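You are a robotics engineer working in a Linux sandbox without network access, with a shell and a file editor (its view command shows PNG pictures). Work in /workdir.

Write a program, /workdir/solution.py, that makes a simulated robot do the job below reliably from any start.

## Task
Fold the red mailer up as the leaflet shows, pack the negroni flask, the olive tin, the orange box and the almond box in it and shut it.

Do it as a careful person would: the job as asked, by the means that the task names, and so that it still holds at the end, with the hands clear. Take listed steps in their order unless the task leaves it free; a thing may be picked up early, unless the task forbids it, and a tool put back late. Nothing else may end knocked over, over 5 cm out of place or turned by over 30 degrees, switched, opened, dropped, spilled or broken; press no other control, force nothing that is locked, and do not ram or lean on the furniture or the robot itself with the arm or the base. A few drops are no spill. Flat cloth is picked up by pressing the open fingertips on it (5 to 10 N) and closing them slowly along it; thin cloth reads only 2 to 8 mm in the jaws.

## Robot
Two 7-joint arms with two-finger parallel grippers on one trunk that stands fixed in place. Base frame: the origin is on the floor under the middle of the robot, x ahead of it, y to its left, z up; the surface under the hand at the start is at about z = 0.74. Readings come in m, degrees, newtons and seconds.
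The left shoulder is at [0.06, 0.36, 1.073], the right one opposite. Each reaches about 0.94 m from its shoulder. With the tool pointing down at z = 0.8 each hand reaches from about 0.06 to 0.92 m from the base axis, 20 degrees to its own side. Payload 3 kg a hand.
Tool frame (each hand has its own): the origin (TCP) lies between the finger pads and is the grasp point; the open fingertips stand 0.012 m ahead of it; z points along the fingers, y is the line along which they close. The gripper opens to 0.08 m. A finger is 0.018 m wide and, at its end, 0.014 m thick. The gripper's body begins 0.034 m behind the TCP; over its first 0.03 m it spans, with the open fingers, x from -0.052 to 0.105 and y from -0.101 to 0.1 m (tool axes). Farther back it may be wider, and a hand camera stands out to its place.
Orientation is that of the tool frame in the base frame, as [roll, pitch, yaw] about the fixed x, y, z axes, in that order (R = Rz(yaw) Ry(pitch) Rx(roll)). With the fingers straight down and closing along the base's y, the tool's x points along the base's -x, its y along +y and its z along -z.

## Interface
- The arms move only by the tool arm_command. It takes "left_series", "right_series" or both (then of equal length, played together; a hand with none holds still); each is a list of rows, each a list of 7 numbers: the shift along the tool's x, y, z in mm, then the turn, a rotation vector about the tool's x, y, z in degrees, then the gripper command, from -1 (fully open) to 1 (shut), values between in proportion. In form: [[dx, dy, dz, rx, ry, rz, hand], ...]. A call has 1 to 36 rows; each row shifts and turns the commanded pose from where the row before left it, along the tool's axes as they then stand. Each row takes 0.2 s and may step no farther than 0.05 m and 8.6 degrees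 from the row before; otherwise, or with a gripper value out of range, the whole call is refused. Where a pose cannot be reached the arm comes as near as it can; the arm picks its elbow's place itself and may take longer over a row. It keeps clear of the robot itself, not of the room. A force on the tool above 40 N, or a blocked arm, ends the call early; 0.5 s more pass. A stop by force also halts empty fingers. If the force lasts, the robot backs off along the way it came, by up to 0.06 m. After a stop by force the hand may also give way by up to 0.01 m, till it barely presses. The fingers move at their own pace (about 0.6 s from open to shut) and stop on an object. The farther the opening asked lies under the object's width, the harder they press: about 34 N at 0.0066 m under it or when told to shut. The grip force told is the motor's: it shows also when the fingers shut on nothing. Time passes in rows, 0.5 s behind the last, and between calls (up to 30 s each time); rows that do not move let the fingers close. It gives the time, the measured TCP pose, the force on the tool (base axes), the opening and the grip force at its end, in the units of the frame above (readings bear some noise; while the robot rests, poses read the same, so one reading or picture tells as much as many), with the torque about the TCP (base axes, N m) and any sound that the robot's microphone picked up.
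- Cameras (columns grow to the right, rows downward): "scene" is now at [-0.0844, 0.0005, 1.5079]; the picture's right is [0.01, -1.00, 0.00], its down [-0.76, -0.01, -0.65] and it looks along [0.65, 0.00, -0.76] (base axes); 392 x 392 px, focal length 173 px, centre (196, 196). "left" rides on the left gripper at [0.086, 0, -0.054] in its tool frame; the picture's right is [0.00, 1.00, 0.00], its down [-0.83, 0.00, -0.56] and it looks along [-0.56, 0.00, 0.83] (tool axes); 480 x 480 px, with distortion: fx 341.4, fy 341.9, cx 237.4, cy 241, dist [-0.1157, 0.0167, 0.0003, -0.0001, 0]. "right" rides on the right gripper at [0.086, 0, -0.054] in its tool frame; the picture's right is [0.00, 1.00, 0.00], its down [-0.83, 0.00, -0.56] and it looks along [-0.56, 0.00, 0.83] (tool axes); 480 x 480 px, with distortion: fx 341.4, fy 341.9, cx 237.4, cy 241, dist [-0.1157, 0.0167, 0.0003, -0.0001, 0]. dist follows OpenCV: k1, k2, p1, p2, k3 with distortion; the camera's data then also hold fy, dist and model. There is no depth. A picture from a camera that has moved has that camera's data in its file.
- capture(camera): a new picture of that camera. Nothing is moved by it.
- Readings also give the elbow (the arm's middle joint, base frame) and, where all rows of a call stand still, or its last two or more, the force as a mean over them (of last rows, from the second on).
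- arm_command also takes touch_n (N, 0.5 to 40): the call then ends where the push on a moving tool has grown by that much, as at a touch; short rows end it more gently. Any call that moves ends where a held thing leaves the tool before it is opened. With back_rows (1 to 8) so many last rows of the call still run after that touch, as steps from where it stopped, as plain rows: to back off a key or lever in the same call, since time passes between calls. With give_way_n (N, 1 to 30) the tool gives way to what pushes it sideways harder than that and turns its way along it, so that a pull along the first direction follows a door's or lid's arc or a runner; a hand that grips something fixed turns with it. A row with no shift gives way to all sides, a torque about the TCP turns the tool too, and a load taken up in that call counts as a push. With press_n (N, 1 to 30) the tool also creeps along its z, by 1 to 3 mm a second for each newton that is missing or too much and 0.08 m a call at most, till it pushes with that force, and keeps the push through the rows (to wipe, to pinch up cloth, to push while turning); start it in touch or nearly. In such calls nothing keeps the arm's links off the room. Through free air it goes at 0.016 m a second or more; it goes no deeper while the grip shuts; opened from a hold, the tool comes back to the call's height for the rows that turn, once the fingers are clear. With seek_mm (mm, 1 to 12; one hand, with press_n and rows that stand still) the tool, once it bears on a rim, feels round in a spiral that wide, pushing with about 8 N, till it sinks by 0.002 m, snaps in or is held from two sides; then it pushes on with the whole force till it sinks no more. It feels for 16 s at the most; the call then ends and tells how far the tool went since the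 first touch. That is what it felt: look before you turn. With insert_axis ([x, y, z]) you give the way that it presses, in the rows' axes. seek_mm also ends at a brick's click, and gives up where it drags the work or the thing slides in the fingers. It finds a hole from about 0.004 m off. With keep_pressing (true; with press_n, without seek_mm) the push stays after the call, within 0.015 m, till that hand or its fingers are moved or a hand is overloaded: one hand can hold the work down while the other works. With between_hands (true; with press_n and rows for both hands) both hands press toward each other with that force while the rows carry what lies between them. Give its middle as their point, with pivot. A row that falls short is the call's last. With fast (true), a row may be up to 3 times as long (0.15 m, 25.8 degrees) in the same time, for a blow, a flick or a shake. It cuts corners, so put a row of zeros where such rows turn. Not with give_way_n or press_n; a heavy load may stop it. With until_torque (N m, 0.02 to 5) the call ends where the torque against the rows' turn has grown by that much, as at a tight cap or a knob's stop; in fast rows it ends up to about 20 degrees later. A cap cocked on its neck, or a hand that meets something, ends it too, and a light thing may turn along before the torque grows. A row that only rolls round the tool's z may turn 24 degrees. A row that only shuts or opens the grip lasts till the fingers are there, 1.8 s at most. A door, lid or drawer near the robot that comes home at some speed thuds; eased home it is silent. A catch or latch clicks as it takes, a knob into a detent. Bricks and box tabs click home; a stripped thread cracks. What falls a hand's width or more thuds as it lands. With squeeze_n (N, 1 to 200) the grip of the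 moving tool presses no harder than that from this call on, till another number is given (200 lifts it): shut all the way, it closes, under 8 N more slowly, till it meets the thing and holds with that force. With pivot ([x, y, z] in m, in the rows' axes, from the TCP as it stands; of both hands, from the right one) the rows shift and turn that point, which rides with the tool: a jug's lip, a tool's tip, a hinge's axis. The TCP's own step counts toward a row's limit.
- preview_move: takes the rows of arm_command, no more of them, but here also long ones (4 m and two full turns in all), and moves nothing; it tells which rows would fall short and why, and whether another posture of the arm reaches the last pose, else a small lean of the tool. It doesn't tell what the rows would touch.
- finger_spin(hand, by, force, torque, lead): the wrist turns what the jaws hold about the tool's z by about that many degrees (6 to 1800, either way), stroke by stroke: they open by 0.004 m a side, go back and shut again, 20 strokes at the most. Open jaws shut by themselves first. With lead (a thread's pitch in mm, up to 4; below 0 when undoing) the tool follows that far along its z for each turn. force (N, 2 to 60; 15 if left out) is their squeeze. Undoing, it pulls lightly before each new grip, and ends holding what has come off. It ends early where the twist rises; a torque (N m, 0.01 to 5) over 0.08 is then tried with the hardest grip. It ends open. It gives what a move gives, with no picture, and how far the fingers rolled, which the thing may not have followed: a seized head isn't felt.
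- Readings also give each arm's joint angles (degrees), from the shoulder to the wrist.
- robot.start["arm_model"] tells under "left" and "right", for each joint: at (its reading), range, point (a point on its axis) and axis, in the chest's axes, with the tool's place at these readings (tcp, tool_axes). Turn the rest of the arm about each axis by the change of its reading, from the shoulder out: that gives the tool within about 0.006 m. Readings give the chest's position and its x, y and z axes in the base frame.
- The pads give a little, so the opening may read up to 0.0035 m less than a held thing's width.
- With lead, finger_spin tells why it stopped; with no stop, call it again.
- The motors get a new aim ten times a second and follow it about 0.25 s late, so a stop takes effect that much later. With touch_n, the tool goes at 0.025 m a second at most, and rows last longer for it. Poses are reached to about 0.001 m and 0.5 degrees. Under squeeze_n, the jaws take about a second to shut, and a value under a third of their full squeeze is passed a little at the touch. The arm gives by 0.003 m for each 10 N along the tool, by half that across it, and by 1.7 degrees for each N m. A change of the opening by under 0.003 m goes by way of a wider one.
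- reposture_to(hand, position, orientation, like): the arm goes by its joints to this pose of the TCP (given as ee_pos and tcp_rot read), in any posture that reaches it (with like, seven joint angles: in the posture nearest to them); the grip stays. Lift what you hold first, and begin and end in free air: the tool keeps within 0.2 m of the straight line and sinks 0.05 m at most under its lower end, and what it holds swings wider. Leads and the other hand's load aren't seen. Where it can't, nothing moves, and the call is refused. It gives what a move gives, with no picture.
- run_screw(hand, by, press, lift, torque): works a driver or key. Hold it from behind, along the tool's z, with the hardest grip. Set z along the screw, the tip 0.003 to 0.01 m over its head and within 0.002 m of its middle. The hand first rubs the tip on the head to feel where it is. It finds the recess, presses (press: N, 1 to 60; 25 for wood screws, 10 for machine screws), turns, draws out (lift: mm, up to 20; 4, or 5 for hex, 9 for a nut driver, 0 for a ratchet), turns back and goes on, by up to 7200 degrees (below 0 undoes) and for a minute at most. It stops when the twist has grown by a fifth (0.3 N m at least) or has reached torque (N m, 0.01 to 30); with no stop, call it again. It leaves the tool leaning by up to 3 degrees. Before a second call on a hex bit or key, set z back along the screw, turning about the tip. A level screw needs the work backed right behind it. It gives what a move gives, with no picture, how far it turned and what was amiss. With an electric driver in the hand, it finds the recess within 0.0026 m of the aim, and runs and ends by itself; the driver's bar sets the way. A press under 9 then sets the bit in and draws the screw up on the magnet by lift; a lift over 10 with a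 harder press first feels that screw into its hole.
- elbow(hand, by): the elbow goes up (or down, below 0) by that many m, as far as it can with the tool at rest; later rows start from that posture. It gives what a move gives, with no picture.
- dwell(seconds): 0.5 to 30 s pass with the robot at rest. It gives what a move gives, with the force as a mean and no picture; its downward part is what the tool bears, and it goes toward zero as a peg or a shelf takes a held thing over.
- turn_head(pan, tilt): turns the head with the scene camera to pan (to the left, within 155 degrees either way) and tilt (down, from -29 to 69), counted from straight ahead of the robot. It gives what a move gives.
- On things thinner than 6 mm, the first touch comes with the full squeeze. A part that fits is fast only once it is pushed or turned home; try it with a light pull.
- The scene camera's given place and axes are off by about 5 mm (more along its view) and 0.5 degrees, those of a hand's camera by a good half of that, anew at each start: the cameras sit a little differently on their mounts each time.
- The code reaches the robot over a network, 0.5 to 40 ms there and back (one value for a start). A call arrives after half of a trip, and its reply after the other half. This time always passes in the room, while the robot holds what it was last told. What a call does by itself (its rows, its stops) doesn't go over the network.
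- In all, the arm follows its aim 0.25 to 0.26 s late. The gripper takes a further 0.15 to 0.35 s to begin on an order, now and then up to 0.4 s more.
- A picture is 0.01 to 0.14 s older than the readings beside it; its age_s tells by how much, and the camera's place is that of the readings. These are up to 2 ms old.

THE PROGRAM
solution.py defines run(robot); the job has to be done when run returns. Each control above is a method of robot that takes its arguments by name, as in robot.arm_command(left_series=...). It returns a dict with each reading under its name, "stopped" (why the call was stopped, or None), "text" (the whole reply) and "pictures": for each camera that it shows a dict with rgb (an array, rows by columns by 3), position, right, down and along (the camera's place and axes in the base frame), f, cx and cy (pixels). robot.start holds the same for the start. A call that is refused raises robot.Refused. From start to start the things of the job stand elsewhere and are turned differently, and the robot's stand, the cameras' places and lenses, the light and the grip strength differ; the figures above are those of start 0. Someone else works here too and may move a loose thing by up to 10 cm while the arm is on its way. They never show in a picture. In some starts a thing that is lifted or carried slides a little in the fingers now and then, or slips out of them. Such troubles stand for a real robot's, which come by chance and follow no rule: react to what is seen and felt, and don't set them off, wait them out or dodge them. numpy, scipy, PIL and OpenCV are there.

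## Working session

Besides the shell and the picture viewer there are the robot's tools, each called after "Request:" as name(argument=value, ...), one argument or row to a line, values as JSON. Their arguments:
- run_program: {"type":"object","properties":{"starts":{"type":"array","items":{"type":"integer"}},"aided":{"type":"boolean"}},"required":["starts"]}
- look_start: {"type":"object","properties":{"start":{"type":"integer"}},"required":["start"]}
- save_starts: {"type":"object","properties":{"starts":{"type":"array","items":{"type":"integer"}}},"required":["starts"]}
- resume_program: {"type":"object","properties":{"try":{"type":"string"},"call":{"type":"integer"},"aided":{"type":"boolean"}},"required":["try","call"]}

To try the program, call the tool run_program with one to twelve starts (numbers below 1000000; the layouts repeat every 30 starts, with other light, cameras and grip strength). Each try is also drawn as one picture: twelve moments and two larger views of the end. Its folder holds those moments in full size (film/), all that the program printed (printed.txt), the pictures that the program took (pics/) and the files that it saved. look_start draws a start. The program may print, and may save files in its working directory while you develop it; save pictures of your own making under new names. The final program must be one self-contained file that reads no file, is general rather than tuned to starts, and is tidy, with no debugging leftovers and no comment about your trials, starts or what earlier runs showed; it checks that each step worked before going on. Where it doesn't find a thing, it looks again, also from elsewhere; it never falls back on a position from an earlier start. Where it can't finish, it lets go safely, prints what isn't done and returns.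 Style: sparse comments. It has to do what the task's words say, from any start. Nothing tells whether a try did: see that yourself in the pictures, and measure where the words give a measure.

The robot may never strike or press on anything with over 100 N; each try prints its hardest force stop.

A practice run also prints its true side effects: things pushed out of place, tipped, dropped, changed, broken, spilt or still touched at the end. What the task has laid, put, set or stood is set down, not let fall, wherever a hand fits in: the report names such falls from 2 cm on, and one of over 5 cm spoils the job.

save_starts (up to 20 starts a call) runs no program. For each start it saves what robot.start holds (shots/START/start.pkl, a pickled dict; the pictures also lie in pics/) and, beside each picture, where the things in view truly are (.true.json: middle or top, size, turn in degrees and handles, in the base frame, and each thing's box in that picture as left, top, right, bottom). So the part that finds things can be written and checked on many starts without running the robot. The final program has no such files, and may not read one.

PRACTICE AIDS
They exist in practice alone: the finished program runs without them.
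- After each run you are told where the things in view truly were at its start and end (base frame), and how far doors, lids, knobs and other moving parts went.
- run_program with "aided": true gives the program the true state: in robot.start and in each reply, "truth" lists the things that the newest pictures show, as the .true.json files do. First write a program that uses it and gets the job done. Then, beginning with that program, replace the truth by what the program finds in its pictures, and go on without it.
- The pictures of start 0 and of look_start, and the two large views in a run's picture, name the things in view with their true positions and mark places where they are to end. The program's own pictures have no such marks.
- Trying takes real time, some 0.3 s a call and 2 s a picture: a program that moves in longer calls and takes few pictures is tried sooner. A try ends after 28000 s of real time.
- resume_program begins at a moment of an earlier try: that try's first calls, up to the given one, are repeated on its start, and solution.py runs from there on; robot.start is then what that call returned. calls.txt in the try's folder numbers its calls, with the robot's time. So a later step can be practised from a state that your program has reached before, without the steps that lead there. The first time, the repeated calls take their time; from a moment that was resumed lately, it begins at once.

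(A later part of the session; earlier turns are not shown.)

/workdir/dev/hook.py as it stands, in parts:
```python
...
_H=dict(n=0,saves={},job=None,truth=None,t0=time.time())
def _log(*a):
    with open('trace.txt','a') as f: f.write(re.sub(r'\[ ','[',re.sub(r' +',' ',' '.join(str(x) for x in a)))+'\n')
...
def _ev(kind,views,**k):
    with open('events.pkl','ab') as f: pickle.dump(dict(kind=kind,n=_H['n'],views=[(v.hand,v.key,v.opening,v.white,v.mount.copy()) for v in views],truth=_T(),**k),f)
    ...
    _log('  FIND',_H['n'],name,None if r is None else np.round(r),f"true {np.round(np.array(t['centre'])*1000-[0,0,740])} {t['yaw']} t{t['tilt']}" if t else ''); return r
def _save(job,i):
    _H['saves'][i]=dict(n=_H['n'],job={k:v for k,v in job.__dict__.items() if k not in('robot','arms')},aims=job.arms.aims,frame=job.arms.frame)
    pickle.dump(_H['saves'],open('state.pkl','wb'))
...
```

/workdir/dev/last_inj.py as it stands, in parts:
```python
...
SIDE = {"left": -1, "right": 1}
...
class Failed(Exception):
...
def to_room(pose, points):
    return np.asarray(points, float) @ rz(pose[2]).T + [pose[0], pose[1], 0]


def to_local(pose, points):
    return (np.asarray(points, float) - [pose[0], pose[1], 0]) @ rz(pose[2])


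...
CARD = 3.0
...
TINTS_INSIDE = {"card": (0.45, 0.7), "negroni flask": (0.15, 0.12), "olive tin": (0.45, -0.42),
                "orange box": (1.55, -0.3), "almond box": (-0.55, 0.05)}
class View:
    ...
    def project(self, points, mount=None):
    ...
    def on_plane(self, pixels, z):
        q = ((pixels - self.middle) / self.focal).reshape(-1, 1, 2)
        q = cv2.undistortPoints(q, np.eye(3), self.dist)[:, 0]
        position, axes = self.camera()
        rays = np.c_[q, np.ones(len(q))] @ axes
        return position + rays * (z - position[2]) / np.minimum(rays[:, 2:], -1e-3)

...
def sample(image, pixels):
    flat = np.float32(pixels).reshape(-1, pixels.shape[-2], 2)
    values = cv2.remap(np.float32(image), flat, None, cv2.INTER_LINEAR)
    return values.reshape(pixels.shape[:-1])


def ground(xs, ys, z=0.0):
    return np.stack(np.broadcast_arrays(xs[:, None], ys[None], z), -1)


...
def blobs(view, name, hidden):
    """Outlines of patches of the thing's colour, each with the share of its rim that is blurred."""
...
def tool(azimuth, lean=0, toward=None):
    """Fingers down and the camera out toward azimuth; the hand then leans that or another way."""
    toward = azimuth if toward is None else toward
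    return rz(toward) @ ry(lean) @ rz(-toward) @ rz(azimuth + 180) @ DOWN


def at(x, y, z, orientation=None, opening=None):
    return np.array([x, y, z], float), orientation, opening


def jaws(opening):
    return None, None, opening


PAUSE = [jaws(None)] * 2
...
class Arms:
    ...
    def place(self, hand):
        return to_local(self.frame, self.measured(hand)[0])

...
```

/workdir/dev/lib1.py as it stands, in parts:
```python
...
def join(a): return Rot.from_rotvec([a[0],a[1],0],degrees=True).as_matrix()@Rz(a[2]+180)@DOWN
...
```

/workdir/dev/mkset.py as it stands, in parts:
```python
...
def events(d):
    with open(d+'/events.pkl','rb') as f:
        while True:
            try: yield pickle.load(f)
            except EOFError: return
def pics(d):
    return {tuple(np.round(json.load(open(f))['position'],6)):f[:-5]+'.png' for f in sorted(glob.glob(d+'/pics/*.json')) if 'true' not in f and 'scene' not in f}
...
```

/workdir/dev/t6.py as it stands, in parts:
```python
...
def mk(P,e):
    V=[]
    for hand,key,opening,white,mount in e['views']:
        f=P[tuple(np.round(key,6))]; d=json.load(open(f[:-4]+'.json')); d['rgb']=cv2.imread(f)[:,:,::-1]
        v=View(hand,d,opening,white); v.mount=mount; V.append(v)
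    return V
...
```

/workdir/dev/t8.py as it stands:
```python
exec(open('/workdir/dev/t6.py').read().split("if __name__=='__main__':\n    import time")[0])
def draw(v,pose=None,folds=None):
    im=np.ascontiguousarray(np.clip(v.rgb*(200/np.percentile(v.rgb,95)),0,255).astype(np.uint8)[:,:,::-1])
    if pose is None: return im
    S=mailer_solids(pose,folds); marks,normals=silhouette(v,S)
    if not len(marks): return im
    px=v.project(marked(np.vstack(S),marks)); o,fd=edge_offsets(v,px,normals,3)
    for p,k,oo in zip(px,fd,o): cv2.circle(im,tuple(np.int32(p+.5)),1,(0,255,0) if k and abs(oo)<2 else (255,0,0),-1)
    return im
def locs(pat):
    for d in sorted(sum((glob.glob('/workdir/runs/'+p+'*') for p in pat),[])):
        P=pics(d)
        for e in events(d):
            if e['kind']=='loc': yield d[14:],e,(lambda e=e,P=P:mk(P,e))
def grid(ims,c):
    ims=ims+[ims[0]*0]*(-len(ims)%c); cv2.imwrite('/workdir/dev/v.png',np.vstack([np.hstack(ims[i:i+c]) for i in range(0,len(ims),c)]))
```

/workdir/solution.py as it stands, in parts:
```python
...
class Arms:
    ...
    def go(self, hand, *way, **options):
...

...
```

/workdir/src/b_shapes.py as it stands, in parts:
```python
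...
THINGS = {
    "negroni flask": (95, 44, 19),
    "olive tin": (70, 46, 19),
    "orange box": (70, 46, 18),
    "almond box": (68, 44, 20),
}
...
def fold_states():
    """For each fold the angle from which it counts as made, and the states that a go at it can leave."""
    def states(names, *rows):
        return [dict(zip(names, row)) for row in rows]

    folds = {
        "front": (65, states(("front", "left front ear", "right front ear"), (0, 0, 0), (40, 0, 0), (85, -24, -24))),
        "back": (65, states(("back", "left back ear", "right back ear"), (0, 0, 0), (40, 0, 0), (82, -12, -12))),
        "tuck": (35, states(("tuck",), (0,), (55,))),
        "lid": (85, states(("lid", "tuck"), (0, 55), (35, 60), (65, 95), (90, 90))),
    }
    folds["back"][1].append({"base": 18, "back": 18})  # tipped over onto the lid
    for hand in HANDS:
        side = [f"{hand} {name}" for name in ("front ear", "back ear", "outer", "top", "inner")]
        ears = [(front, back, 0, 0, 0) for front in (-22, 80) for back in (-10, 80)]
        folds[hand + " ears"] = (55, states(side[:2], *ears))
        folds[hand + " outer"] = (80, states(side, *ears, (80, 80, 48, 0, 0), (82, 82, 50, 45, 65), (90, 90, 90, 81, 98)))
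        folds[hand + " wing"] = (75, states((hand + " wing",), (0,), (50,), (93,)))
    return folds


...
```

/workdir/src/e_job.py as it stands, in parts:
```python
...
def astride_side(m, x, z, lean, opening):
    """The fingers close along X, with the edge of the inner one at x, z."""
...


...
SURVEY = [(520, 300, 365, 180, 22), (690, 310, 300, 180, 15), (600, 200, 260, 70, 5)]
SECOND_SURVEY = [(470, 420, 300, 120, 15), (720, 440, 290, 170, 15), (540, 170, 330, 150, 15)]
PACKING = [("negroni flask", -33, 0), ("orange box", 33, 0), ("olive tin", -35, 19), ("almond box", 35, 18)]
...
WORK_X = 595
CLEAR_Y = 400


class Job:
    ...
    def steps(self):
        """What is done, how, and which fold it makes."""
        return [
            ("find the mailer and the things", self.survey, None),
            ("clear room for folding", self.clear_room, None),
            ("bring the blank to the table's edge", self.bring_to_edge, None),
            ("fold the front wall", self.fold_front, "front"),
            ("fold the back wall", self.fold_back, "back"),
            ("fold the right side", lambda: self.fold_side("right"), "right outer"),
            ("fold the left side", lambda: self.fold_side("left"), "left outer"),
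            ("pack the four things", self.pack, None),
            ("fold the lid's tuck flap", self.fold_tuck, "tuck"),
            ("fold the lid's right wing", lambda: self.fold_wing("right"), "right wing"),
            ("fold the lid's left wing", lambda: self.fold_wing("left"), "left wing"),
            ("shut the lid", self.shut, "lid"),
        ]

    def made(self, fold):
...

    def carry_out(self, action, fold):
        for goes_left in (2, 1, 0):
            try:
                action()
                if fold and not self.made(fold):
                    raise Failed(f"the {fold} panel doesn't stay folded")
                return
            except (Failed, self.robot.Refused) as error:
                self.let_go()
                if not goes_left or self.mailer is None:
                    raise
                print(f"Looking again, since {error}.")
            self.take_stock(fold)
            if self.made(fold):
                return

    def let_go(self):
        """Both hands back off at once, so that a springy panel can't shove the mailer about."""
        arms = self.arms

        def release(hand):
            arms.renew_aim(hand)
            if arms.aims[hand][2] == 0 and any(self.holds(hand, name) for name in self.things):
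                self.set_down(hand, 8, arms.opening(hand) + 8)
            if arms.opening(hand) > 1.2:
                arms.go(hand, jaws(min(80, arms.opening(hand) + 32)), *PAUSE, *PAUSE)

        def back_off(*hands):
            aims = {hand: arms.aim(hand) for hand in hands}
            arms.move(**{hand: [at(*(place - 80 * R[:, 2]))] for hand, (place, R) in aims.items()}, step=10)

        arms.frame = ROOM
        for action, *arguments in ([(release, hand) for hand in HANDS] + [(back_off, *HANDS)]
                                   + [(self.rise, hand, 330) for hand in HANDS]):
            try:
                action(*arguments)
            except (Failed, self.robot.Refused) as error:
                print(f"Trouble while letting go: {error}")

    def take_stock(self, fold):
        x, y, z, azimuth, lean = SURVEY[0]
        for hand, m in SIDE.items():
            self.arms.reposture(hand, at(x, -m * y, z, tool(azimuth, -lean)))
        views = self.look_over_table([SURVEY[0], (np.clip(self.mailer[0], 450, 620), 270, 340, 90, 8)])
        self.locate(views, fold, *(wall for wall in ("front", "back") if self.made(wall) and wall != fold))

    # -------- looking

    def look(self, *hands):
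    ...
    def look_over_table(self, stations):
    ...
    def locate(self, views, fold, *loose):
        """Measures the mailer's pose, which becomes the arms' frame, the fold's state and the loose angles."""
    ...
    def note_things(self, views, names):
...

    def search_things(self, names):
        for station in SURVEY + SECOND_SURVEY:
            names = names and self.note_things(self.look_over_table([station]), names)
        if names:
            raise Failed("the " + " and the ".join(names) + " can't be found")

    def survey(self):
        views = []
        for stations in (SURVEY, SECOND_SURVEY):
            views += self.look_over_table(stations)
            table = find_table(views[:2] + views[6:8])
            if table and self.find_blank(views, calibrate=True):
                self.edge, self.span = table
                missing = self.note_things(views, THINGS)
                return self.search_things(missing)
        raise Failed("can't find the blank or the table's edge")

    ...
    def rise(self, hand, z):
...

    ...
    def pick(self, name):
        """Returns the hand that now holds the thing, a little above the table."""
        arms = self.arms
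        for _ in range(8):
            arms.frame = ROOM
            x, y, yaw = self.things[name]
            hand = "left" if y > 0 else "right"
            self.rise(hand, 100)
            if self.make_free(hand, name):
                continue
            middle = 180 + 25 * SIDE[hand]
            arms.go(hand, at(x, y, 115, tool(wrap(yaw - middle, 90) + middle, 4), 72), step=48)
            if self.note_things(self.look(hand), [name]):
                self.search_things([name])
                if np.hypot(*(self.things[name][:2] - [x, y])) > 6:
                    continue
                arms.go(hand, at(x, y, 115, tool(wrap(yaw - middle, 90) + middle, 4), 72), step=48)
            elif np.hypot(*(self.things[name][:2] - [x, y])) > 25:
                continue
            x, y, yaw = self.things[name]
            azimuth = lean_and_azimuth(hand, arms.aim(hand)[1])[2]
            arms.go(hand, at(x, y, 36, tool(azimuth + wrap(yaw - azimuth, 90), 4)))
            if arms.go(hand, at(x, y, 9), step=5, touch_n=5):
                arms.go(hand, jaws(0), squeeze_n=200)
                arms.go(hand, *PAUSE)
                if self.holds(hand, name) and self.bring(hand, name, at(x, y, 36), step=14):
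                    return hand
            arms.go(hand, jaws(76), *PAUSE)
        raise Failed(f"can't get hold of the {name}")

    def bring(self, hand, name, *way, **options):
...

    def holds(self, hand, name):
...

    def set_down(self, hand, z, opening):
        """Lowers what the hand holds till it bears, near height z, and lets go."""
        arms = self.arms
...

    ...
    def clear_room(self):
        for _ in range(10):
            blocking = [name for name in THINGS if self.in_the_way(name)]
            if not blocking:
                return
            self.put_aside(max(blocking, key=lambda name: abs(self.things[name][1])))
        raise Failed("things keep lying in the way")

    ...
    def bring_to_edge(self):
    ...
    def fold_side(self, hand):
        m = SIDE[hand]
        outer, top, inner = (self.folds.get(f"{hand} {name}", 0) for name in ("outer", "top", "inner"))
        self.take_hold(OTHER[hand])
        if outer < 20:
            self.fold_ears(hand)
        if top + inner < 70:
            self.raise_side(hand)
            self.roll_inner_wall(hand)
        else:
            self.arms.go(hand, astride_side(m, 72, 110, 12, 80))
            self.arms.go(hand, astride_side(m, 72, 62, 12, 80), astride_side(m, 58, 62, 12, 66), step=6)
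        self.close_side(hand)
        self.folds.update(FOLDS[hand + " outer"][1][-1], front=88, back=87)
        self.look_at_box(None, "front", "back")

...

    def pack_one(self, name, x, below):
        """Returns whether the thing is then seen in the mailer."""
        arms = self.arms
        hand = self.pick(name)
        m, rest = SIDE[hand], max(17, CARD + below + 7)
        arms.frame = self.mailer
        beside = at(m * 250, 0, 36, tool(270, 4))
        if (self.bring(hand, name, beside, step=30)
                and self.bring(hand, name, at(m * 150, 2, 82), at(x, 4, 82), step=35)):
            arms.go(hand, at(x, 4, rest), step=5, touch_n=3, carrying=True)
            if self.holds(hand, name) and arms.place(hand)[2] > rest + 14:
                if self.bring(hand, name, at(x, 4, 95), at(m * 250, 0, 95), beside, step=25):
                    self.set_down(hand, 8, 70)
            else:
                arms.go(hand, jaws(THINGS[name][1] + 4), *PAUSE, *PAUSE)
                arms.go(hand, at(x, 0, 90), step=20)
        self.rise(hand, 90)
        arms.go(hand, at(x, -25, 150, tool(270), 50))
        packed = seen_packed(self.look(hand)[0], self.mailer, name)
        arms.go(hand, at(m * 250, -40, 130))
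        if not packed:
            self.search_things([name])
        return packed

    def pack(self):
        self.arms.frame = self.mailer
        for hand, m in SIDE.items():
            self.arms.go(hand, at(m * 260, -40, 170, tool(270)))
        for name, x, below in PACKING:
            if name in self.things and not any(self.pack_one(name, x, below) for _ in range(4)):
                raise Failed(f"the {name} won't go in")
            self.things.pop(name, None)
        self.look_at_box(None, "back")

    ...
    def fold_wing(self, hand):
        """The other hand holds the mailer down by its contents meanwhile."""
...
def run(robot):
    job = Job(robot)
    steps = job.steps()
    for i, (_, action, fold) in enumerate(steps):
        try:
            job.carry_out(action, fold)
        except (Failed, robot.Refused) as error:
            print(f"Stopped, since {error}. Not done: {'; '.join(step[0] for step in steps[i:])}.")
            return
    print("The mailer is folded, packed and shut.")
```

```bash
cd /workdir && python3 - <<'E'
p='src/e_job.py'; s=open(p).read()
s=s.replace('''            self.arms.go(hand, astride_side(m, 72, 110, 12, 80))
            self.arms.go(hand, astride_side(m, 72, 62, 12, 80), astride_side(m, 58, 62, 12, 66), step=6)
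''','''            self.arms.go(hand, astride_side(m, 110, 160, 42, 80), astride_side(m, 105, 95, 42, 80))
            self.arms.go(hand, astride_side(m, 42, 95, 42, 80), astride_side(m, 52, 72, 25, 56), step=6, turn=4)
''')
open(p,'w').write(s)
E
SCENE=0 dev/b && python3 dev/inj.py seat ears tuck wing shut && python3 -c "exec(open('solution.py').read())"
```

```text
(no output)
```

Request:
run_program(
  starts=[149,170],
  aided=true,
)

```text
start 149: the program ran to its end; ended at 945 s after 490 calls; force stops 3, the hardest at 43 N; side effects: none; picture: runs/097_start149/film.png
truly, at the start (base frame, m): red mailer middle [0.465, 0.074, 0.741], turned -83.0 degrees; negroni flask middle [0.449, 0.361, 0.749], turned -1.0 degrees; red mailer inside top [0.469, 0.074, 0.743], turned -83.0 degrees; olive tin middle [0.66, 0.369, 0.749], turned 124.0 degrees; orange box middle [0.75, -0.156, 0.749], turned 153.0 degrees; almond box middle [0.497, -0.37, 0.75], turned 150.0 degrees; red mailer left back ear middle [0.536, 0.205, 0.741], turned to 0.0 degrees (shut 90.0, open 0.0); red mailer left inner wall middle [0.44, 0.265, 0.741], turned to 0.0 degrees (shut 90.0, open 0.0); red mailer right inner wall middle [0.49, -0.118, 0.741], turned to 0.0 degrees (shut 90.0, open 0.0); red mailer left wall top middle [0.444, 0.233, 0.741], turned to 0.0 degrees (shut 90.0, open 0.0); red mailer left lid wing middle [0.626, 0.204, 0.741], turned to 0.0 degrees (shut 90.0, open 0.0); red mailer right wall top middle [0.486, -0.086, 0.741], turned to 0.0 degrees (shut 90.0, open 0.0); red mailer left outer wall middle [0.448, 0.201, 0.741], turned to -0.0 degrees (shut 90.0, open 0.0); red mailer right back ear middle [0.567, -0.035, 0.741],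 turned to 0.0 degrees (shut 90.0, open 0.0); red mailer right outer wall middle [0.481, -0.053, 0.741], turned to -0.0 degrees (shut 90.0, open 0.0); red mailer right lid wing middle [0.654, -0.011, 0.741], turned to 0.0 degrees (shut 90.0, open 0.0)
truly, at the end (base frame, m): red mailer middle [0.505, 0.014, 0.742], turned -95.0 degrees; red mailer inside top [0.509, 0.013, 0.743], turned -95.0 degrees; olive tin middle [0.525, 0.046, 0.771], turned 173.0 degrees; almond box middle [0.509, -0.022, 0.771], turned 176.0 degrees; red mailer tuck flap middle [0.506, 0.013, 0.913], turned to 70.4 degrees (shut 90.0, open 0.0); red mailer lid middle [0.547, 0.01, 0.856], turned to 14.1 degrees (shut 90.0, open 0.0); red mailer right lid wing middle [0.523, -0.092, 0.853], turned to 40.1 degrees (shut 90.0, open 0.0); red mailer right wall top middle [0.496, -0.081, 0.8], turned to 94.9 degrees (shut 90.0, open 0.0); red mailer right inner wall middle [0.496, -0.077, 0.771], turned to 84.3 degrees (shut 90.0, open 0.0); red mailer right outer wall middle [0.495, -0.085, 0.771], turned to 89.6 degrees (shut 90.0, open 0.0); red mailer front wall middle [0.445, 0.019, 0.771], turned to 89.1 degrees (shut 90.0, open 0.0); red mailer right front ear middle [0.463, -0.078, 0.77], turned to 89.5 degrees (shut 90.0, open 0.0); red mailer back wall middle [0.563, 0.008, 0.771], turned to 91.3 degrees (shut 90.0, open 0.0); red mailer left inner wall middle [0.513, 0.105, 0.772], turned to 97.7 degrees (shut 90.0, open 0.0); red mailer left outer wall middle [0.514, 0.112, 0.771], turned to 89.6 degrees (shut 90.0, open 0.0)
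truly, parts that move: red mailer left back ear turns from 90 (shut) to 0 (open) degrees: 0 at the start, -31 to 147.2 on the way, 89.5 at the end; red mailer left inner wall turns from 90 (shut) to 0 (open) degrees: 0 at the start, 0 to 109.6 on the way, 97.7 at the end; red mailer right inner wall turns from 90 (shut) to 0 (open) degrees: 0 at the start, 0 to 110.9 on the way, 84.3 at the end; red mailer left wall top turns from 90 (shut) to 0 (open) degrees: 0 at the start, 0 to 98.5 on the way, 81.5 at the end; red mailer left lid wing turns from 90 (shut) to 0 (open) degrees: 0 at the start, -3.6 to 172 on the way, 93.5 at the end; red mailer right wall top turns from 90 (shut) to 0 (open) degrees: 0 at the start, 0 to 97.9 on the way, 94.9 at the end; red mailer left outer wall turns from 90 (shut) to 0 (open) degrees: -0 at the start, -1.7 to 90.4 on the way, 89.6 at the end; red mailer right back ear turns from 90 (shut) to 0 (open) degrees: 0 at the start, -31 to 144.6 on the way, 89.5 at the end
Looking again, since INJ seat.
Looking again, since INJ ears.
Looking again, since INJ tuck.
Looking again, since INJ wing.
Looking again, since stopped in row 25 (left hand): the force on the tool passed its limit at 42 N (the readings are from after the stop); the commanded pose is now the measured one.
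Looking again, since stopped in row 22 (left hand): the force on the tool passed its limit at 43 N (the readings are from after the stop); the commanded pose is now the measured one.
FAILED shut the lid stopped in row 21 (left hand): the force on the tool passed its limit at 40 N (the readings are from after the stop); the commanded pose is now the measured one

start 170: the program ran to its end; ended at 931 s after 495 calls; force stops 0; side effects: none; picture: runs/097_start170/film.png
truly, at the start (base frame, m): red mailer middle [0.55, 0.012, 0.741], turned -118.0 degrees; negroni flask middle [0.655, 0.39, 0.749], turned -53.0 degrees; red mailer inside top [0.553, 0.01, 0.743], turned -118.0 degrees; olive tin middle [0.744, 0.269, 0.749], turned -104.0 degrees; orange box middle [0.597, -0.293, 0.749], turned -34.0 degrees; almond box middle [0.615, -0.42, 0.75], turned 142.0 degrees; red mailer left inner wall middle [0.64, 0.183, 0.741], turned to 0.0 degrees (shut 90.0, open 0.0); red mailer left wall top middle [0.625, 0.154, 0.741], turned to 0.0 degrees (shut 90.0, open 0.0); red mailer left front ear middle [0.529, 0.16, 0.741], turned to -0.0 degrees (shut 90.0, open 0.0); red mailer left outer wall middle [0.609, 0.125, 0.741], turned to -0.0 degrees (shut 90.0, open 0.0); red mailer right inner wall middle [0.46, -0.159, 0.741], turned to 0.0 degrees (shut 90.0, open 0.0); red mailer right wall top middle [0.475, -0.131, 0.741], turned to 0.0 degrees (shut 90.0, open 0.0); red mailer right back ear middle [0.571, -0.136, 0.741], turned to 0.0 degrees (shut 90.0, open 0.0); red mailer right outer wall middle [0.49, -0.101, 0.741], turned to -0.0 degrees (shut 90.0, open 0.0); red mailer left back ear middle [0.683, 0.079, 0.741], turned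 to 0.0 degrees (shut 90.0, open 0.0); red mailer right lid wing middle [0.656, -0.166, 0.741], turned to 0.0 degrees (shut 90.0, open 0.0)
truly, at the end (base frame, m): red mailer middle [0.568, -0.008, 0.741], turned -96.0 degrees; red mailer right wall top middle [0.558, -0.102, 0.801], turned to 81.6 degrees (shut 90.0, open 0.0); red mailer right outer wall middle [0.558, -0.106, 0.771], turned to 89.6 degrees (shut 90.0, open 0.0); red mailer right inner wall middle [0.558, -0.099, 0.772], turned to 97.6 degrees (shut 90.0, open 0.0); red mailer right lid wing middle [0.56, -0.093, 0.776], turned to 92.6 degrees (shut 90.0, open 0.0); red mailer left wall top middle [0.578, 0.087, 0.801], turned to 81.3 degrees (shut 90.0, open 0.0); red mailer left lid wing middle [0.578, 0.078, 0.776], turned to 92.4 degrees (shut 90.0, open 0.0); red mailer left outer wall middle [0.579, 0.09, 0.771], turned to 89.6 degrees (shut 90.0, open 0.0); red mailer left inner wall middle [0.578, 0.083, 0.773], turned to 97.9 degrees (shut 90.0, open 0.0); red mailer lid middle [0.569, -0.008, 0.798], turned to 91.8 degrees (shut 90.0, open 0.0); red mailer front wall middle [0.509, -0.001, 0.771], turned to 89.2 degrees (shut 90.0, open 0.0); red mailer tuck flap middle [0.512, -0.002, 0.77], turned to 87.7 degrees (shut 90.0, open 0.0); red mailer back wall middle [0.627, -0.014, 0.771], turned to 90.5 degrees (shut 90.0, open 0.0)
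truly, parts that move: red mailer left inner wall turns from 90 (shut) to 0 (open) degrees: 0 at the start, 0 to 109 on the way, 97.9 at the end; red mailer left wall top turns from 90 (shut) to 0 (open) degrees: 0 at the start, -0.1 to 98.3 on the way, 81.3 at the end; red mailer left front ear turns from 90 (shut) to 0 (open) degrees: -0 at the start, -60.8 to 149.1 on the way, 89.5 at the end; red mailer left outer wall turns from 90 (shut) to 0 (open) degrees: -0 at the start, -1.8 to 90.4 on the way, 89.6 at the end; red mailer right inner wall turns from 90 (shut) to 0 (open) degrees: 0 at the start, 0 to 109.4 on the way, 97.6 at the end; red mailer right wall top turns from 90 (shut) to 0 (open) degrees: 0 at the start, 0 to 97 on the way, 81.6 at the end; red mailer right back ear turns from 90 (shut) to 0 (open) degrees: 0 at the start, -31.3 to 138.9 on the way, 89.5 at the end; red mailer right outer wall turns from 90 (shut) to 0 (open) degrees: -0 at the start, -0.5 to 90.5 on the way, 89.6 at the end
Looking again, since INJ seat.
Looking again, since INJ ears.
Looking again, since INJ tuck.
Looking again, since INJ wing.
Looking again, since INJ shut.
```

```bash
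cd /workdir && for r in 149 170; do sed -n '/INJ seat/,$p' runs/097_start$r/trace.txt | grep -E "LOC|==" | cut -c1-130; echo; done; sed -n '/INJ wing/,/STEP 10/p' runs/097_start149/trace.txt | cut -c1-150;  sed -n '/STEP 11/,$p' runs/097_start149/trace.txt | cut -c1-150 | head -8
```

```text
== LET GO Failed('INJ seat')
 LOC 203 right outer [66, 65, 65, 64, 84, 88, 68] n=2 err[0.4 -1.5]-0.6 f=88 b=87 rfe=82 rbe=82 ro=50 rt=17 ri=64
 LOC 214 None [86] n=2 err[0.7 -1.2]-0.3 b=80
 LOC 234 None [90] n=2 err[0.2 -1.1]-0.5 f=86 b=88
== STEP 6 fold the left side call 234 real 681s robot 429s
 LOC 242 None [83] n=2 err[0.6 -0.8]+0.2 b=88
 LOC 246 left ears [74, 62, 75, 61] n=2 err[0.5 -1. ]+0.1 b=89 lfe=-23 lbe=-7
== LET GO Failed('INJ ears')
 LOC 259 left outer [96, 88, 92, 85, 72, 59, 67] n=2 err[0.3 -1.1]+0.1 f=93 b=88 lfe=-25 lbe=-7 lo=0 lt=-1 li=-0
 LOC 267 None [87] n=2 err[0.2 -0.7]+0.2 b=87
 LOC 281 left ears [67, 80, 73, 86] n=2 err[-0.1 -1.5]+0.0 b=88 lfe=82 lbe=79
 LOC 308 None [96] n=2 err[-0. -1.3]-0.5 f=86 b=88
== STEP 7 pack the four things call 308 real 983s robot 590s
 LOC 381 None [96] n=2 err[0.2 -1.2]-0.4 b=88
== STEP 8 fold the lid's tuck flap call 381 real 1088s robot 695s
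== LET GO Failed('INJ tuck')
 LOC 399 tuck [96, 94] n=2 err[0.4 -1.2]+0.1 f=92 b=89 t=1
 LOC 409 tuck [86, 91] n=2 err[0.3 -1.6]+0.2 b=90 t=59
== STEP 9 fold the lid's right wing call 409 real 1167s robot 761s
== LET GO Failed('INJ wing')
 LOC 428 right wing [91, 91, 91] n=2 err[-0.1 -2. ]-0.0 f=92 b=92 rw=92
== STEP 10 fold the lid's left wing call 428 real 1224s robot 797s
 LOC 444 None [82] n=2 err[-1.2 -1.3]-0.2 b=88
== STEP 11 shut the lid call 444 real 1281s robot 836s
== LET GO Failed('stopped in row 25 (left hand): the force on the tool passed its limit at 42 N (the readings are from after the s
 LOC 461 lid [96, 89, 90, 89] n=2 err[-0.2 -1.2]+0.4 f=92 b=93 l=10 t=55
== LET GO Failed('stopped in row 22 (left hand): the force on the tool passed its limit at 43 N (the readings are from after the s
 LOC 478 lid [90, 84, 84, 86] n=2 err[-0.3 -1.1]-0.3 f=92 b=94 l=10 t=55
== LET GO Failed('stopped in row 21 (left hand): the force on the tool passed its limit at 40 N (the readings are from after the s
== FAILED stopped in row 21 (left hand): the force on the tool passed its limit at 40 N (the readings are from after the stop); th

== LET GO Failed('INJ seat')
 LOC 201 right outer [65, 62, 65, 62, 70, 76, 66] n=2 err[0.3 -0.6]+0.3 f=87 b=86 rfe=82 rbe=81 ro=48 rt=25 ri=61
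 LOC 212 None [84] n=2 err[0.6 -1.6]-0.1 b=82
 LOC 232 None [92] n=2 err[0. -1.2]-0.3 f=91 b=90
== STEP 6 fold the left side call 232 real 674s robot 421s
 LOC 240 None [84] n=2 err[-0.5 -0.8]-0.3 b=90
 LOC 244 left ears [71, 59, 72, 59] n=2 err[0.1 -1.1]-0.6 b=91 lfe=-22 lbe=-7
== LET GO Failed('INJ ears')
 LOC 257 left outer [92, 85, 91, 85, 73, 61, 67] n=2 err[-0.4 -1.3]-0.6 f=93 b=90 lfe=-24 lbe=-7 lo=-0 lt=-0 li=-0
 LOC 265 None [84] n=2 err[-0.9 -1. ]-0.2 b=89
 LOC 279 left ears [67, 79, 73, 86] n=2 err[-0.7 -0.4]-0.4 b=90 lfe=79 lbe=77
 LOC 306 None [99] n=2 err[-1.1 -1.2]-0.0 f=86 b=89
== STEP 7 pack the four things call 306 real 965s robot 580s
 LOC 379 None [91] n=2 err[-0.4 -1.1]-0.1 b=89
== STEP 8 fold the lid's tuck flap call 379 real 1073s robot 683s
== LET GO Failed('INJ tuck')
 LOC 397 tuck [95, 91] n=2 err[-0.4 -1. ]+0.6 f=92 b=89 t=4
 LOC 407 tuck [75, 80] n=2 err[-0.1 -0.8]+0.5 b=90 t=59
== STEP 9 fold the lid's right wing call 407 real 1151s robot 749s
== LET GO Failed('INJ wing')
 LOC 426 right wing [88, 92, 92] n=2 err[-0.1 -1.7]-0.6 f=92 b=92 rw=50
 LOC 442 None [88] n=2 err[0.4 -1.8]+0.1 b=90
== STEP 10 fold the lid's left wing call 442 real 1258s robot 821s
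 LOC 458 None [89] n=2 err[-0.5 -1.3]-0.2 b=90
== STEP 11 shut the lid call 458 real 1318s robot 856s
== LET GO Failed('INJ shut')
 LOC 475 lid [86, 89, 90, 88] n=2 err[-1. -1.1]-0.2 f=92 b=93 l=62 t=106
 LOC 495 lid [66, 83, 85, 86] n=2 err[-0.5 -0.3]+0.2 l=101 t=90
== DONE call 495 real 1417s robot 931s

== LET GO Failed('INJ wing')
417 release:785 L[549 39 45]F[0 0 11]w0 R[609 -85 116]F[2 -1 0]w80 box[560 5 0]-92t0 bw=90 neg[0 -2 36]t0 oli[-14 0 22]t0 
418 let_go:795 L[514 41 112]F[0 0 0]w0 R[607 -160 143]F[0 0 0]w80 box[557 10 0]-93t0 l=1 rlw=52 
419 rise:881<let_go:795 L[514 42 331]F[0 0 0]w0 box[557 10 0]-93t0 
420 rise:881<let_go:795 R[607 -160 331]F[0 0 1]w80 box[557 10 0]-93t0 
421 take_stock:802 L[520 300 365]F[1 -1 0]w0 box[557 10 0]-93t0 
422 take_stock:802 R[520 -300 364]F[0 0 0]w80 box[557 10 0]-93t0 
423 look_over_table:821 L[520 300 365]F[-1 0 0]w0 R[520 -300 366]F[0 0 0]w0 box[557 10 0]-93t0 
426 look_over_table:821 L[562 271 341]F[0 0 1]w0 R[562 -270 340]F[-1 1 1]w0 box[557 10 0]-93t0 
 LOC 428 right wing [91, 91, 91] n=2 err[-0.1 -2. ]-0.0 f=92 b=92 rw=92
== STEP 10 fold the lid's left wing call 428 real 1224s robot 797s
== STEP 11 shut the lid call 444 real 1281s robot 836s
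445 shut:1442 L[57 55 237]F[0 -1 0]w50 R[86 91 44]F[0 0 0]w0 box[-1 -1 0]-0t0 
446 shut:1445 L[58 57 226]F[0 1 1]w50 R[85 77 46]F[1 -1 0]w0 box[-1 -1 0]-0t0 
447 shut:1446 L[58 56 182]F[-1 -1 2]w50 box[-1 -1 3]-0t2 tf=98 
448 shut:1447 L[58 -14 120]F[1 0 5]w50 box[-1 -18 0]-0t0 l=23 riw=84 rlw=48 rwt=95 tf=120 STOP stopped in row 25 (left hand): the force on the tool pa
== LET GO Failed('stopped in row 25 (left hand): the force on the tool passed its limit at 42 N (the readings are from after the stop); the commanded 
450 release:785 L[542 -49 121]F[-1 -1 5]w80 box[540 11 0]-93t0 tf=80 
451 let_go:795 L[525 -32 195]F[0 0 -1]w80 R[627 -152 80]F[-1 0 0]w0 box[540 11 1]-93t0 l=12 tf=65 
```

```bash
cd /workdir && cat dev/moved.py; for p in 08 09; do python3 dev/moved.py $p; done 2>&1 | cut -c1-220 | tail -30
```

```text
import glob,re,sys,numpy as np
for d in sorted(glob.glob('/workdir/runs/'+(sys.argv[1] if len(sys.argv)>1 else '0[78]')+'*')):
    last={}; held=set()
    try: L=open(d+'/trace.txt').read().split('\n')
    except: continue
    for l in L:
        for k in re.findall(r' (neg|oli|ora|alm)\[',l): held.add(k)
        m=re.search(r'FIND (\d+) (\w+) \w+ .*true \[(-?\d+)\. (-?\d+)\.',l)
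        if m:
            k=m[2][:3]; p=np.array([int(m[3]),int(m[4])])
            if k in last and k not in held and np.linalg.norm(p-last[k])>6: print(d[14:],m[1],k,last[k],p)
            last[k]=p; held.discard(k)
081_start26 20 alm [ 534 -394] [ 538 -447]
086_start116 33 neg [844 192] [847 111]
088_start116 34 neg [844 192] [836 126]
089_start9 18 alm [ 505 -383] [ 553 -329]
090_start10 258 neg [544 455] [575 534]
090_start14 288 ora [ 540 -455] [ 453 -409]
091_start138 20 ora [ 414 -340] [ 507 -374]
091_start141 33 neg [532 224] [586 250]
091_start142 289 oli [413 454] [381 371]
094_start149 33 oli [660 369] [628 428]
096_start158 47 neg [632 280] [505 460]
```

```bash
cd /workdir && grep -E "FIND|STEP [12]" runs/096_start158/trace.txt | cut -c1-130; grep -B3 -A3 "FIND 47" runs/096_start158/trace.txt | cut -c1-150; grep -E "FIND|STEP [12]" runs/094_start149/trace.txt | cut -c1-130
```

```text
 FIND 9 negroni flask [631. 281. 122.] true [632. 280. 9.] 123.0 t0
 FIND 9 olive tin None true [889. 238. 9.] -144.0 t0
 FIND 9 orange box [803. -325. 145.] true [804. -325. 9.] 145.0 t0
 FIND 9 almond box [595. -472. 113.] true [596. -473. 10.] 112.0 t0
 FIND 12 olive tin None true [889. 238. 9.] -144.0 t0
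 FIND 15 olive tin None true [889. 238. 9.] -144.0 t0
 FIND 18 olive tin None true [889. 238. 9.] -144.0 t0
 FIND 21 olive tin [887. 237. 36.] true [889. 238. 9.] -144.0 t0
== STEP 1 clear room for folding call 21 real 46s robot 28s
 FIND 24 orange box [803. -324. 146.] true [804. -325. 9.] 145.0 t0
 FIND 34 orange box [701. -453. 1.] true [703. -454. 9.] -180.0 t0
 FIND 37 negroni flask [631. 281. 122.] true [632. 280. 9.] 123.0 t0
 FIND 47 negroni flask [504. 461. 174.] true [505. 460. 9.] 174.0 t0
 FIND 58 olive tin [794. 253. 36.] true [794. 253. 9.] -144.0 t0
 FIND 68 olive tin [626. 456. 179.] true [625. 455. 9.] -180.0 t0
== STEP 2 bring the blank to the table's edge call 68 real 131s robot 102s
44 set_down:948<put_aside:972 L[558 455 9]F[-1 0 1]w43 box[597 -49 0]-116t0 
45 set_down:949<put_aside:972 L[558 455 9]F[0 0 0]w70 box[597 -49 0]-116t0 
46 rise:881<put_aside:977 L[557 455 115]F[0 1 -1]w70 box[597 -49 0]-116t0 
 FIND 47 negroni flask [504. 461. 174.] true [505. 460. 9.] 174.0 t0
48 rise:881<pick:915 L[557 454 116]F[1 -1 0]w70 box[597 -49 0]-116t0 
49 drag:887 L[782 253 112]F[0 0 0]w0 box[597 -49 0]-116t0 
50 drag:888 L[882 238 35]F[1 0 1]w0 box[597 -49 0]-116t0 oli[-6 -1 26]t0 
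 FIND 9 negroni flask [451. 361. -1.] true [449. 361. 9.] -1.0 t0
 FIND 9 olive tin [661. 369. 124.] true [660. 369. 9.] 124.0 t0
 FIND 9 orange box [750. -155. 153.] true [750. -156. 9.] 153.0 t0
 FIND 9 almond box [498. -369. 150.] true [497. -370. 10.] 150.0 t0
== STEP 1 clear room for folding call 9 real 17s robot 6s
 FIND 12 almond box [499. -370. 149.] true [497. -370. 10.] 150.0 t0
 FIND 22 almond box [544. -455. 180.] true [542. -456. 10.] -180.0 t0
 FIND 25 olive tin [660. 372. 122.] true [660. 369. 9.] 124.0 t0
 FIND 33 olive tin None true [628. 428. 9.] 121.0 t0
 FIND 36 olive tin [628. 426. 122.] true [628. 428. 9.] 121.0 t0
 FIND 39 olive tin [628. 429. 121.] true [628. 428. 9.] 121.0 t0
 FIND 49 olive tin [543. 455. 179.] true [544. 454. 9.] 180.0 t0
 FIND 52 negroni flask [452. 362. 359.] true [449. 361. 9.] -1.0 t0
 FIND 62 negroni flask [422. 456. 1.] true [420. 456. 9.] 1.0 t0
 FIND 65 orange box [752. -156. 153.] true [750. -156. 9.] 153.0 t0
 FIND 75 orange box [424. -455. 179.] true [422. -456. 9.] 180.0 t0
== STEP 2 bring the blank to the table's edge call 75 real 105s robot 98s
```

```bash
cd /workdir && cat > dev/q.py <<'E'
exec(open('/workdir/dev/t8.py').read())
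d='/workdir/runs/096_start158'; P=pics(d); ims=[]
for e in events(d):
    if e['kind']=='find' and e['name']=='olive tin' and e['n'] in (9,21):
        for v in mk(P,e):
            if v.hand!='left': continue
            px=v.project(np.array([889.,238,19])); im=draw(v); cv2.circle(im,tuple(np.int32(px)),50,(0,255,0),1); ims.append(im)
            print(e['n'],np.round(px),[(np.round(cv2.minAreaRect(np.float32(v.on_plane(r,9.5)[:,:2]))[1]),round(b,2)) for r,m,b in blobs(v,'olive tin',e['a'][0])])
grid(ims,4)
E
python3 dev/q.py
```

```text
9 [197. 441.] []
9 [180. 348.] []
9 [523.  10.] [(array([41., 62.]), np.float64(0.14))]
21 [408. 423.] [(array([79., 66.]), np.float64(0.0)), (array([77., 64.]), np.float64(0.0)), (array([75., 62.]), np.float64(0.0)), (array([74., 59.]), np.float64(0.0)), (array([72., 58.]), np.float64(0.0))]
```

View /workdir/dev/v.png

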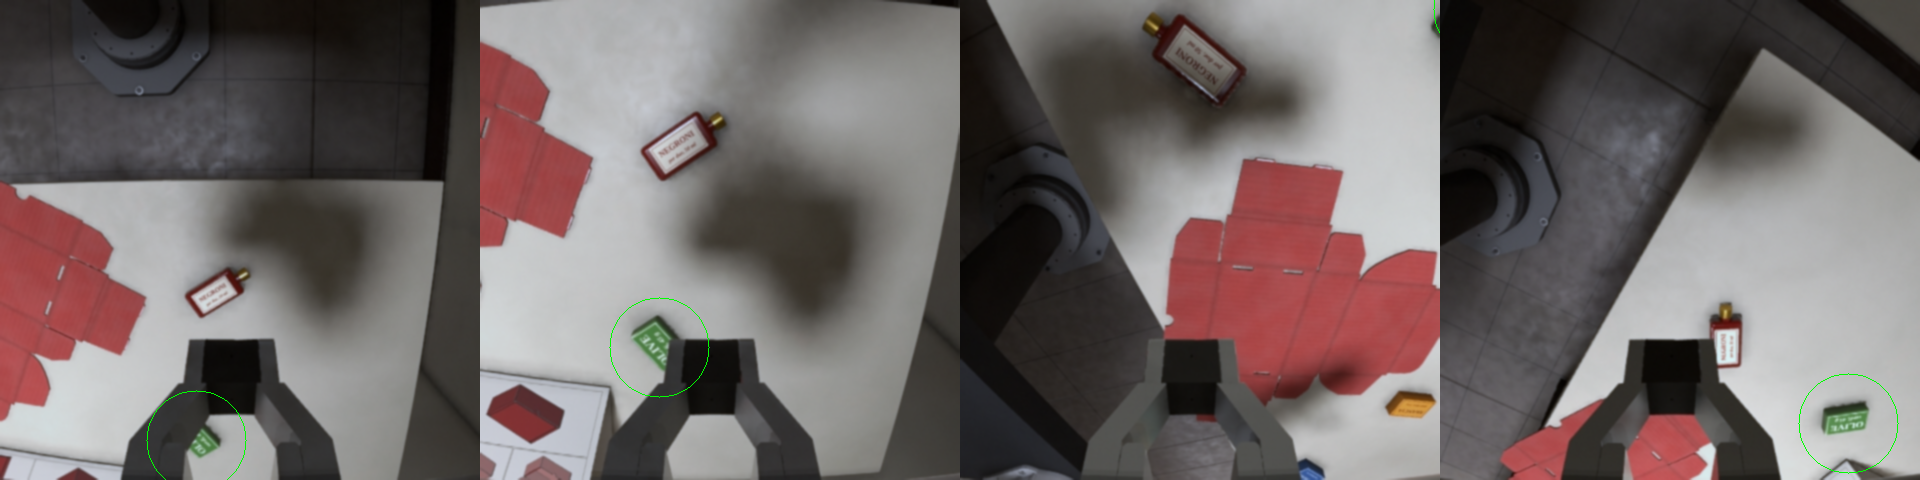

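```bash
cd /workdir && python3 - <<'E'
p='src/b_shapes.py'; s=open(p).read()
s=s.replace('''        folds[hand + " wing"] = (75, states((hand + " wing",), (0,), (50,), (93,)))
''','')
open(p,'w').write(s)
p='src/e_job.py'; s=open(p).read()
def rep(a,b):
    global s
    assert s.count(a)==1,a
    s=s.replace(a,b)
rep('(720, 440, 290, 170, 15)','(700, 400, 300, 170, 28)')
rep('''            ("bring the blank to the table's edge", self.bring_to_edge, None),
''','')
rep('''self.fold_wing("right"), "right wing")''','''self.fold_wing("right"), None)''')
rep('''self.fold_wing("left"), "left wing")''','''self.fold_wing("left"), None)''')
old=s[s.index('    def carry_out'):s.index('    def let_go')]
rep(old,'''    def carry_out(self, action, fold):
        for go in range(1, GOES + 1):
            try:
                if go > 1 and self.mailer is not None:
                    self.take_stock(fold)
                # A lid that only looks shut from above is pressed again.
                if fold == "lid" or not self.made(fold):
                    action()
                if fold and not self.made(fold):
                    raise Failed(f"the {fold} panel doesn't stay folded")
                return
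            except (Failed, self.robot.Refused) as error:
                print(f"Trouble: {error}")
                self.let_go()
                if go == GOES:
                    raise

''')
rep('''        self.locate(views, fold, *(wall for wall in ("front", "back") if self.made(wall) and wall != fold))
''','''        self.locate(views, fold, *(wall for wall in ("front", "back") if self.made(wall) and wall != fold))
        self.note_things(views, list(self.things))
        self.clear_room()
''')
rep('blocking = [name for name in THINGS if','blocking = [name for name in self.things if')
rep('''        arms = self.arms
        arms.frame = self.mailer
        x = to_local(self.edge, to_room(self.mailer, (0, -125, 0)))[0] + 31
''','''        arms = self.arms
        if self.folds.get("front", 0) < 10:
            self.bring_to_edge()
        arms.frame = self.mailer
        x = to_local(self.edge, to_room(self.mailer, (0, -125, 0)))[0] + 31
''')
rep('CLEAR_Y = 400\n','CLEAR_Y = 400\nGOES = 3\n')
rep('''        except (Failed, robot.Refused) as error:
            print(f"Stopped, since {error}. Not done: {'; '.join(step[0] for step in steps[i:])}.")
''','''        except (Failed, robot.Refused):
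            print(f"Not done: {'; '.join(step[0] for step in steps[i:])}.")
''')
rep('''    def search_things(self, names):
        for station in SURVEY + SECOND_SURVEY:
''','''    def search_things(self, names, stations=SURVEY + SECOND_SURVEY):
        for station in stations:
''')
rep('''                missing = self.note_things(views, THINGS)
                return self.search_things(missing)
''','''                self.search_things(self.note_things(views, THINGS), SECOND_SURVEY)
                return
''')
open(p,'w').write(s)
E
grep -n "Failed(" src/*.py | sed 's/.*Failed(//' 
```

```text
Exception):
stopped)
f"the {hand} hand fell short of its aim")
self.state["stopped"])
f"the {fold} panel doesn't stay folded")
"the mailer doesn't look as it should")
"the " + " and the ".join(names) + " can't be found")
"can't find the blank or the table's edge")
f"can't get hold of the {name}")
f"there is no room to put the {name} aside")
"things keep lying in the way")
"can't find the blank")
"the blank won't slide into place")
"the front wall isn't between the fingers")
f"the {hand} ears don't stay in")
"the tabs don't click into their slots")
f"the {name} won't go in")
f"the lid's {hand} wing didn't fold")
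"the lid won't go down")
```

```bash
cd /workdir && python3 - <<'E'
p='src/e_job.py'; s=open(p).read()
def rep(a,b):
    global s
    assert s.count(a)==1,a
    s=s.replace(a,b)
old=s[s.index('    def pack_one'):s.index('    def pack(self')]
rep(old,'''    def lay_in(self, hand, name, x, below):
        """Returns whether the hand let go of the thing on the mailer's floor or on the one below."""
        arms, m, rest = self.arms, SIDE[hand], max(17, CARD + below + 7)
        arms.frame = self.mailer
        beside = at(m * 250, 0, 36, tool(270, 4))
        if not (self.bring(hand, name, beside, step=30)
                and self.bring(hand, name, at(m * 150, 2, 82), at(x, 4, 82), step=35)):
            return False
        arms.go(hand, at(x, 4, rest), step=5, touch_n=3, carrying=True)
        held = self.holds(hand, name)
        if held and arms.place(hand)[2] > rest + 14:
            if self.bring(hand, name, at(x, 4, 95), at(m * 250, 0, 95), beside, step=25):
                self.set_down(hand, 8, 70)
            return False
        arms.go(hand, jaws(THINGS[name][1] + 4), *PAUSE, *PAUSE)
        arms.go(hand, at(x, 0, 90), step=20)
        return held

    def pack_one(self, name, x, below):
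        """Returns whether the thing is then in the mailer."""
        arms = self.arms
        hand = self.pick(name)
        laid = self.lay_in(hand, name, x, below)
        self.rise(hand, 90)
        arms.go(hand, at(x, -25, 150, tool(270), 50))
        seen = seen_packed(self.look(hand)[0], self.mailer, name)
        arms.go(hand, at(SIDE[hand] * 250, -40, 130))
        if seen or (laid and self.search_things([name])):
            return True
        self.find_again(name)
        return False

''')
old=s[s.index('    def search_things'):s.index('    def survey')]
rep(old,'''    def search_things(self, names, stations=SURVEY + SECOND_SURVEY):
        """Returns those that can't be found from anywhere."""
        for station in stations:
            names = names and self.note_things(self.look_over_table([station]), names)
        return names

    def find_again(self, name):
        if self.search_things([name]):
            raise Failed(f"can't find the {name}")

''')
rep('''                self.search_things(self.note_things(views, THINGS), SECOND_SURVEY)
                return
''','''                for name in self.search_things(self.note_things(views, THINGS), SECOND_SURVEY):
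                    self.find_again(name)
                return
''')
s=s.replace('''                self.search_things([name])
                if np''','''                self.find_again(name)
                if np''')
rep('''        if self.note_things(self.look(hand), [name]):
            self.search_things([name])

''','''        if self.note_things(self.look(hand), [name]):
            self.find_again(name)

''')
open(p,'w').write(s)
p='dev/hook.py'; s=open(p).read()
rep('def _save(job,i):','''_sp=seen_packed
def seen_packed(view,mailer,name):
    pixels = view.project(to_room(mailer, ground(np.arange(-84, 85, 2), np.arange(-46, 53, 2), 30)))
    tints = np.stack([sample(view.yellow, pixels), sample(view.pink, pixels)], -1)
    nearest = np.linalg.norm(tints[..., None, :] - list(TINTS_INSIDE.values()), axis=-1).argmin(-1)
    _ev('packed',[view],mailer=mailer,name=name); _log('  PACKED',_H['n'],name,4*np.bincount(nearest.ravel(),minlength=5)[1:]); return _sp(view,mailer,name)
def _save(job,i):''')
open(p,'w').write(s)
E
grep -n "search_things\|find_again" src/e_job.py; SCENE=0 dev/b
```

```text
215:    def search_things(self, names, stations=SURVEY + SECOND_SURVEY):
221:    def find_again(self, name):
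222:        if self.search_things([name]):
232:                for name in self.search_things(self.note_things(views, THINGS), SECOND_SURVEY):
233:                    self.find_again(name)
280:                self.find_again(name)
338:            self.find_again(name)
739:        if seen or (laid and self.search_things([name])):
741:        self.find_again(name)
```

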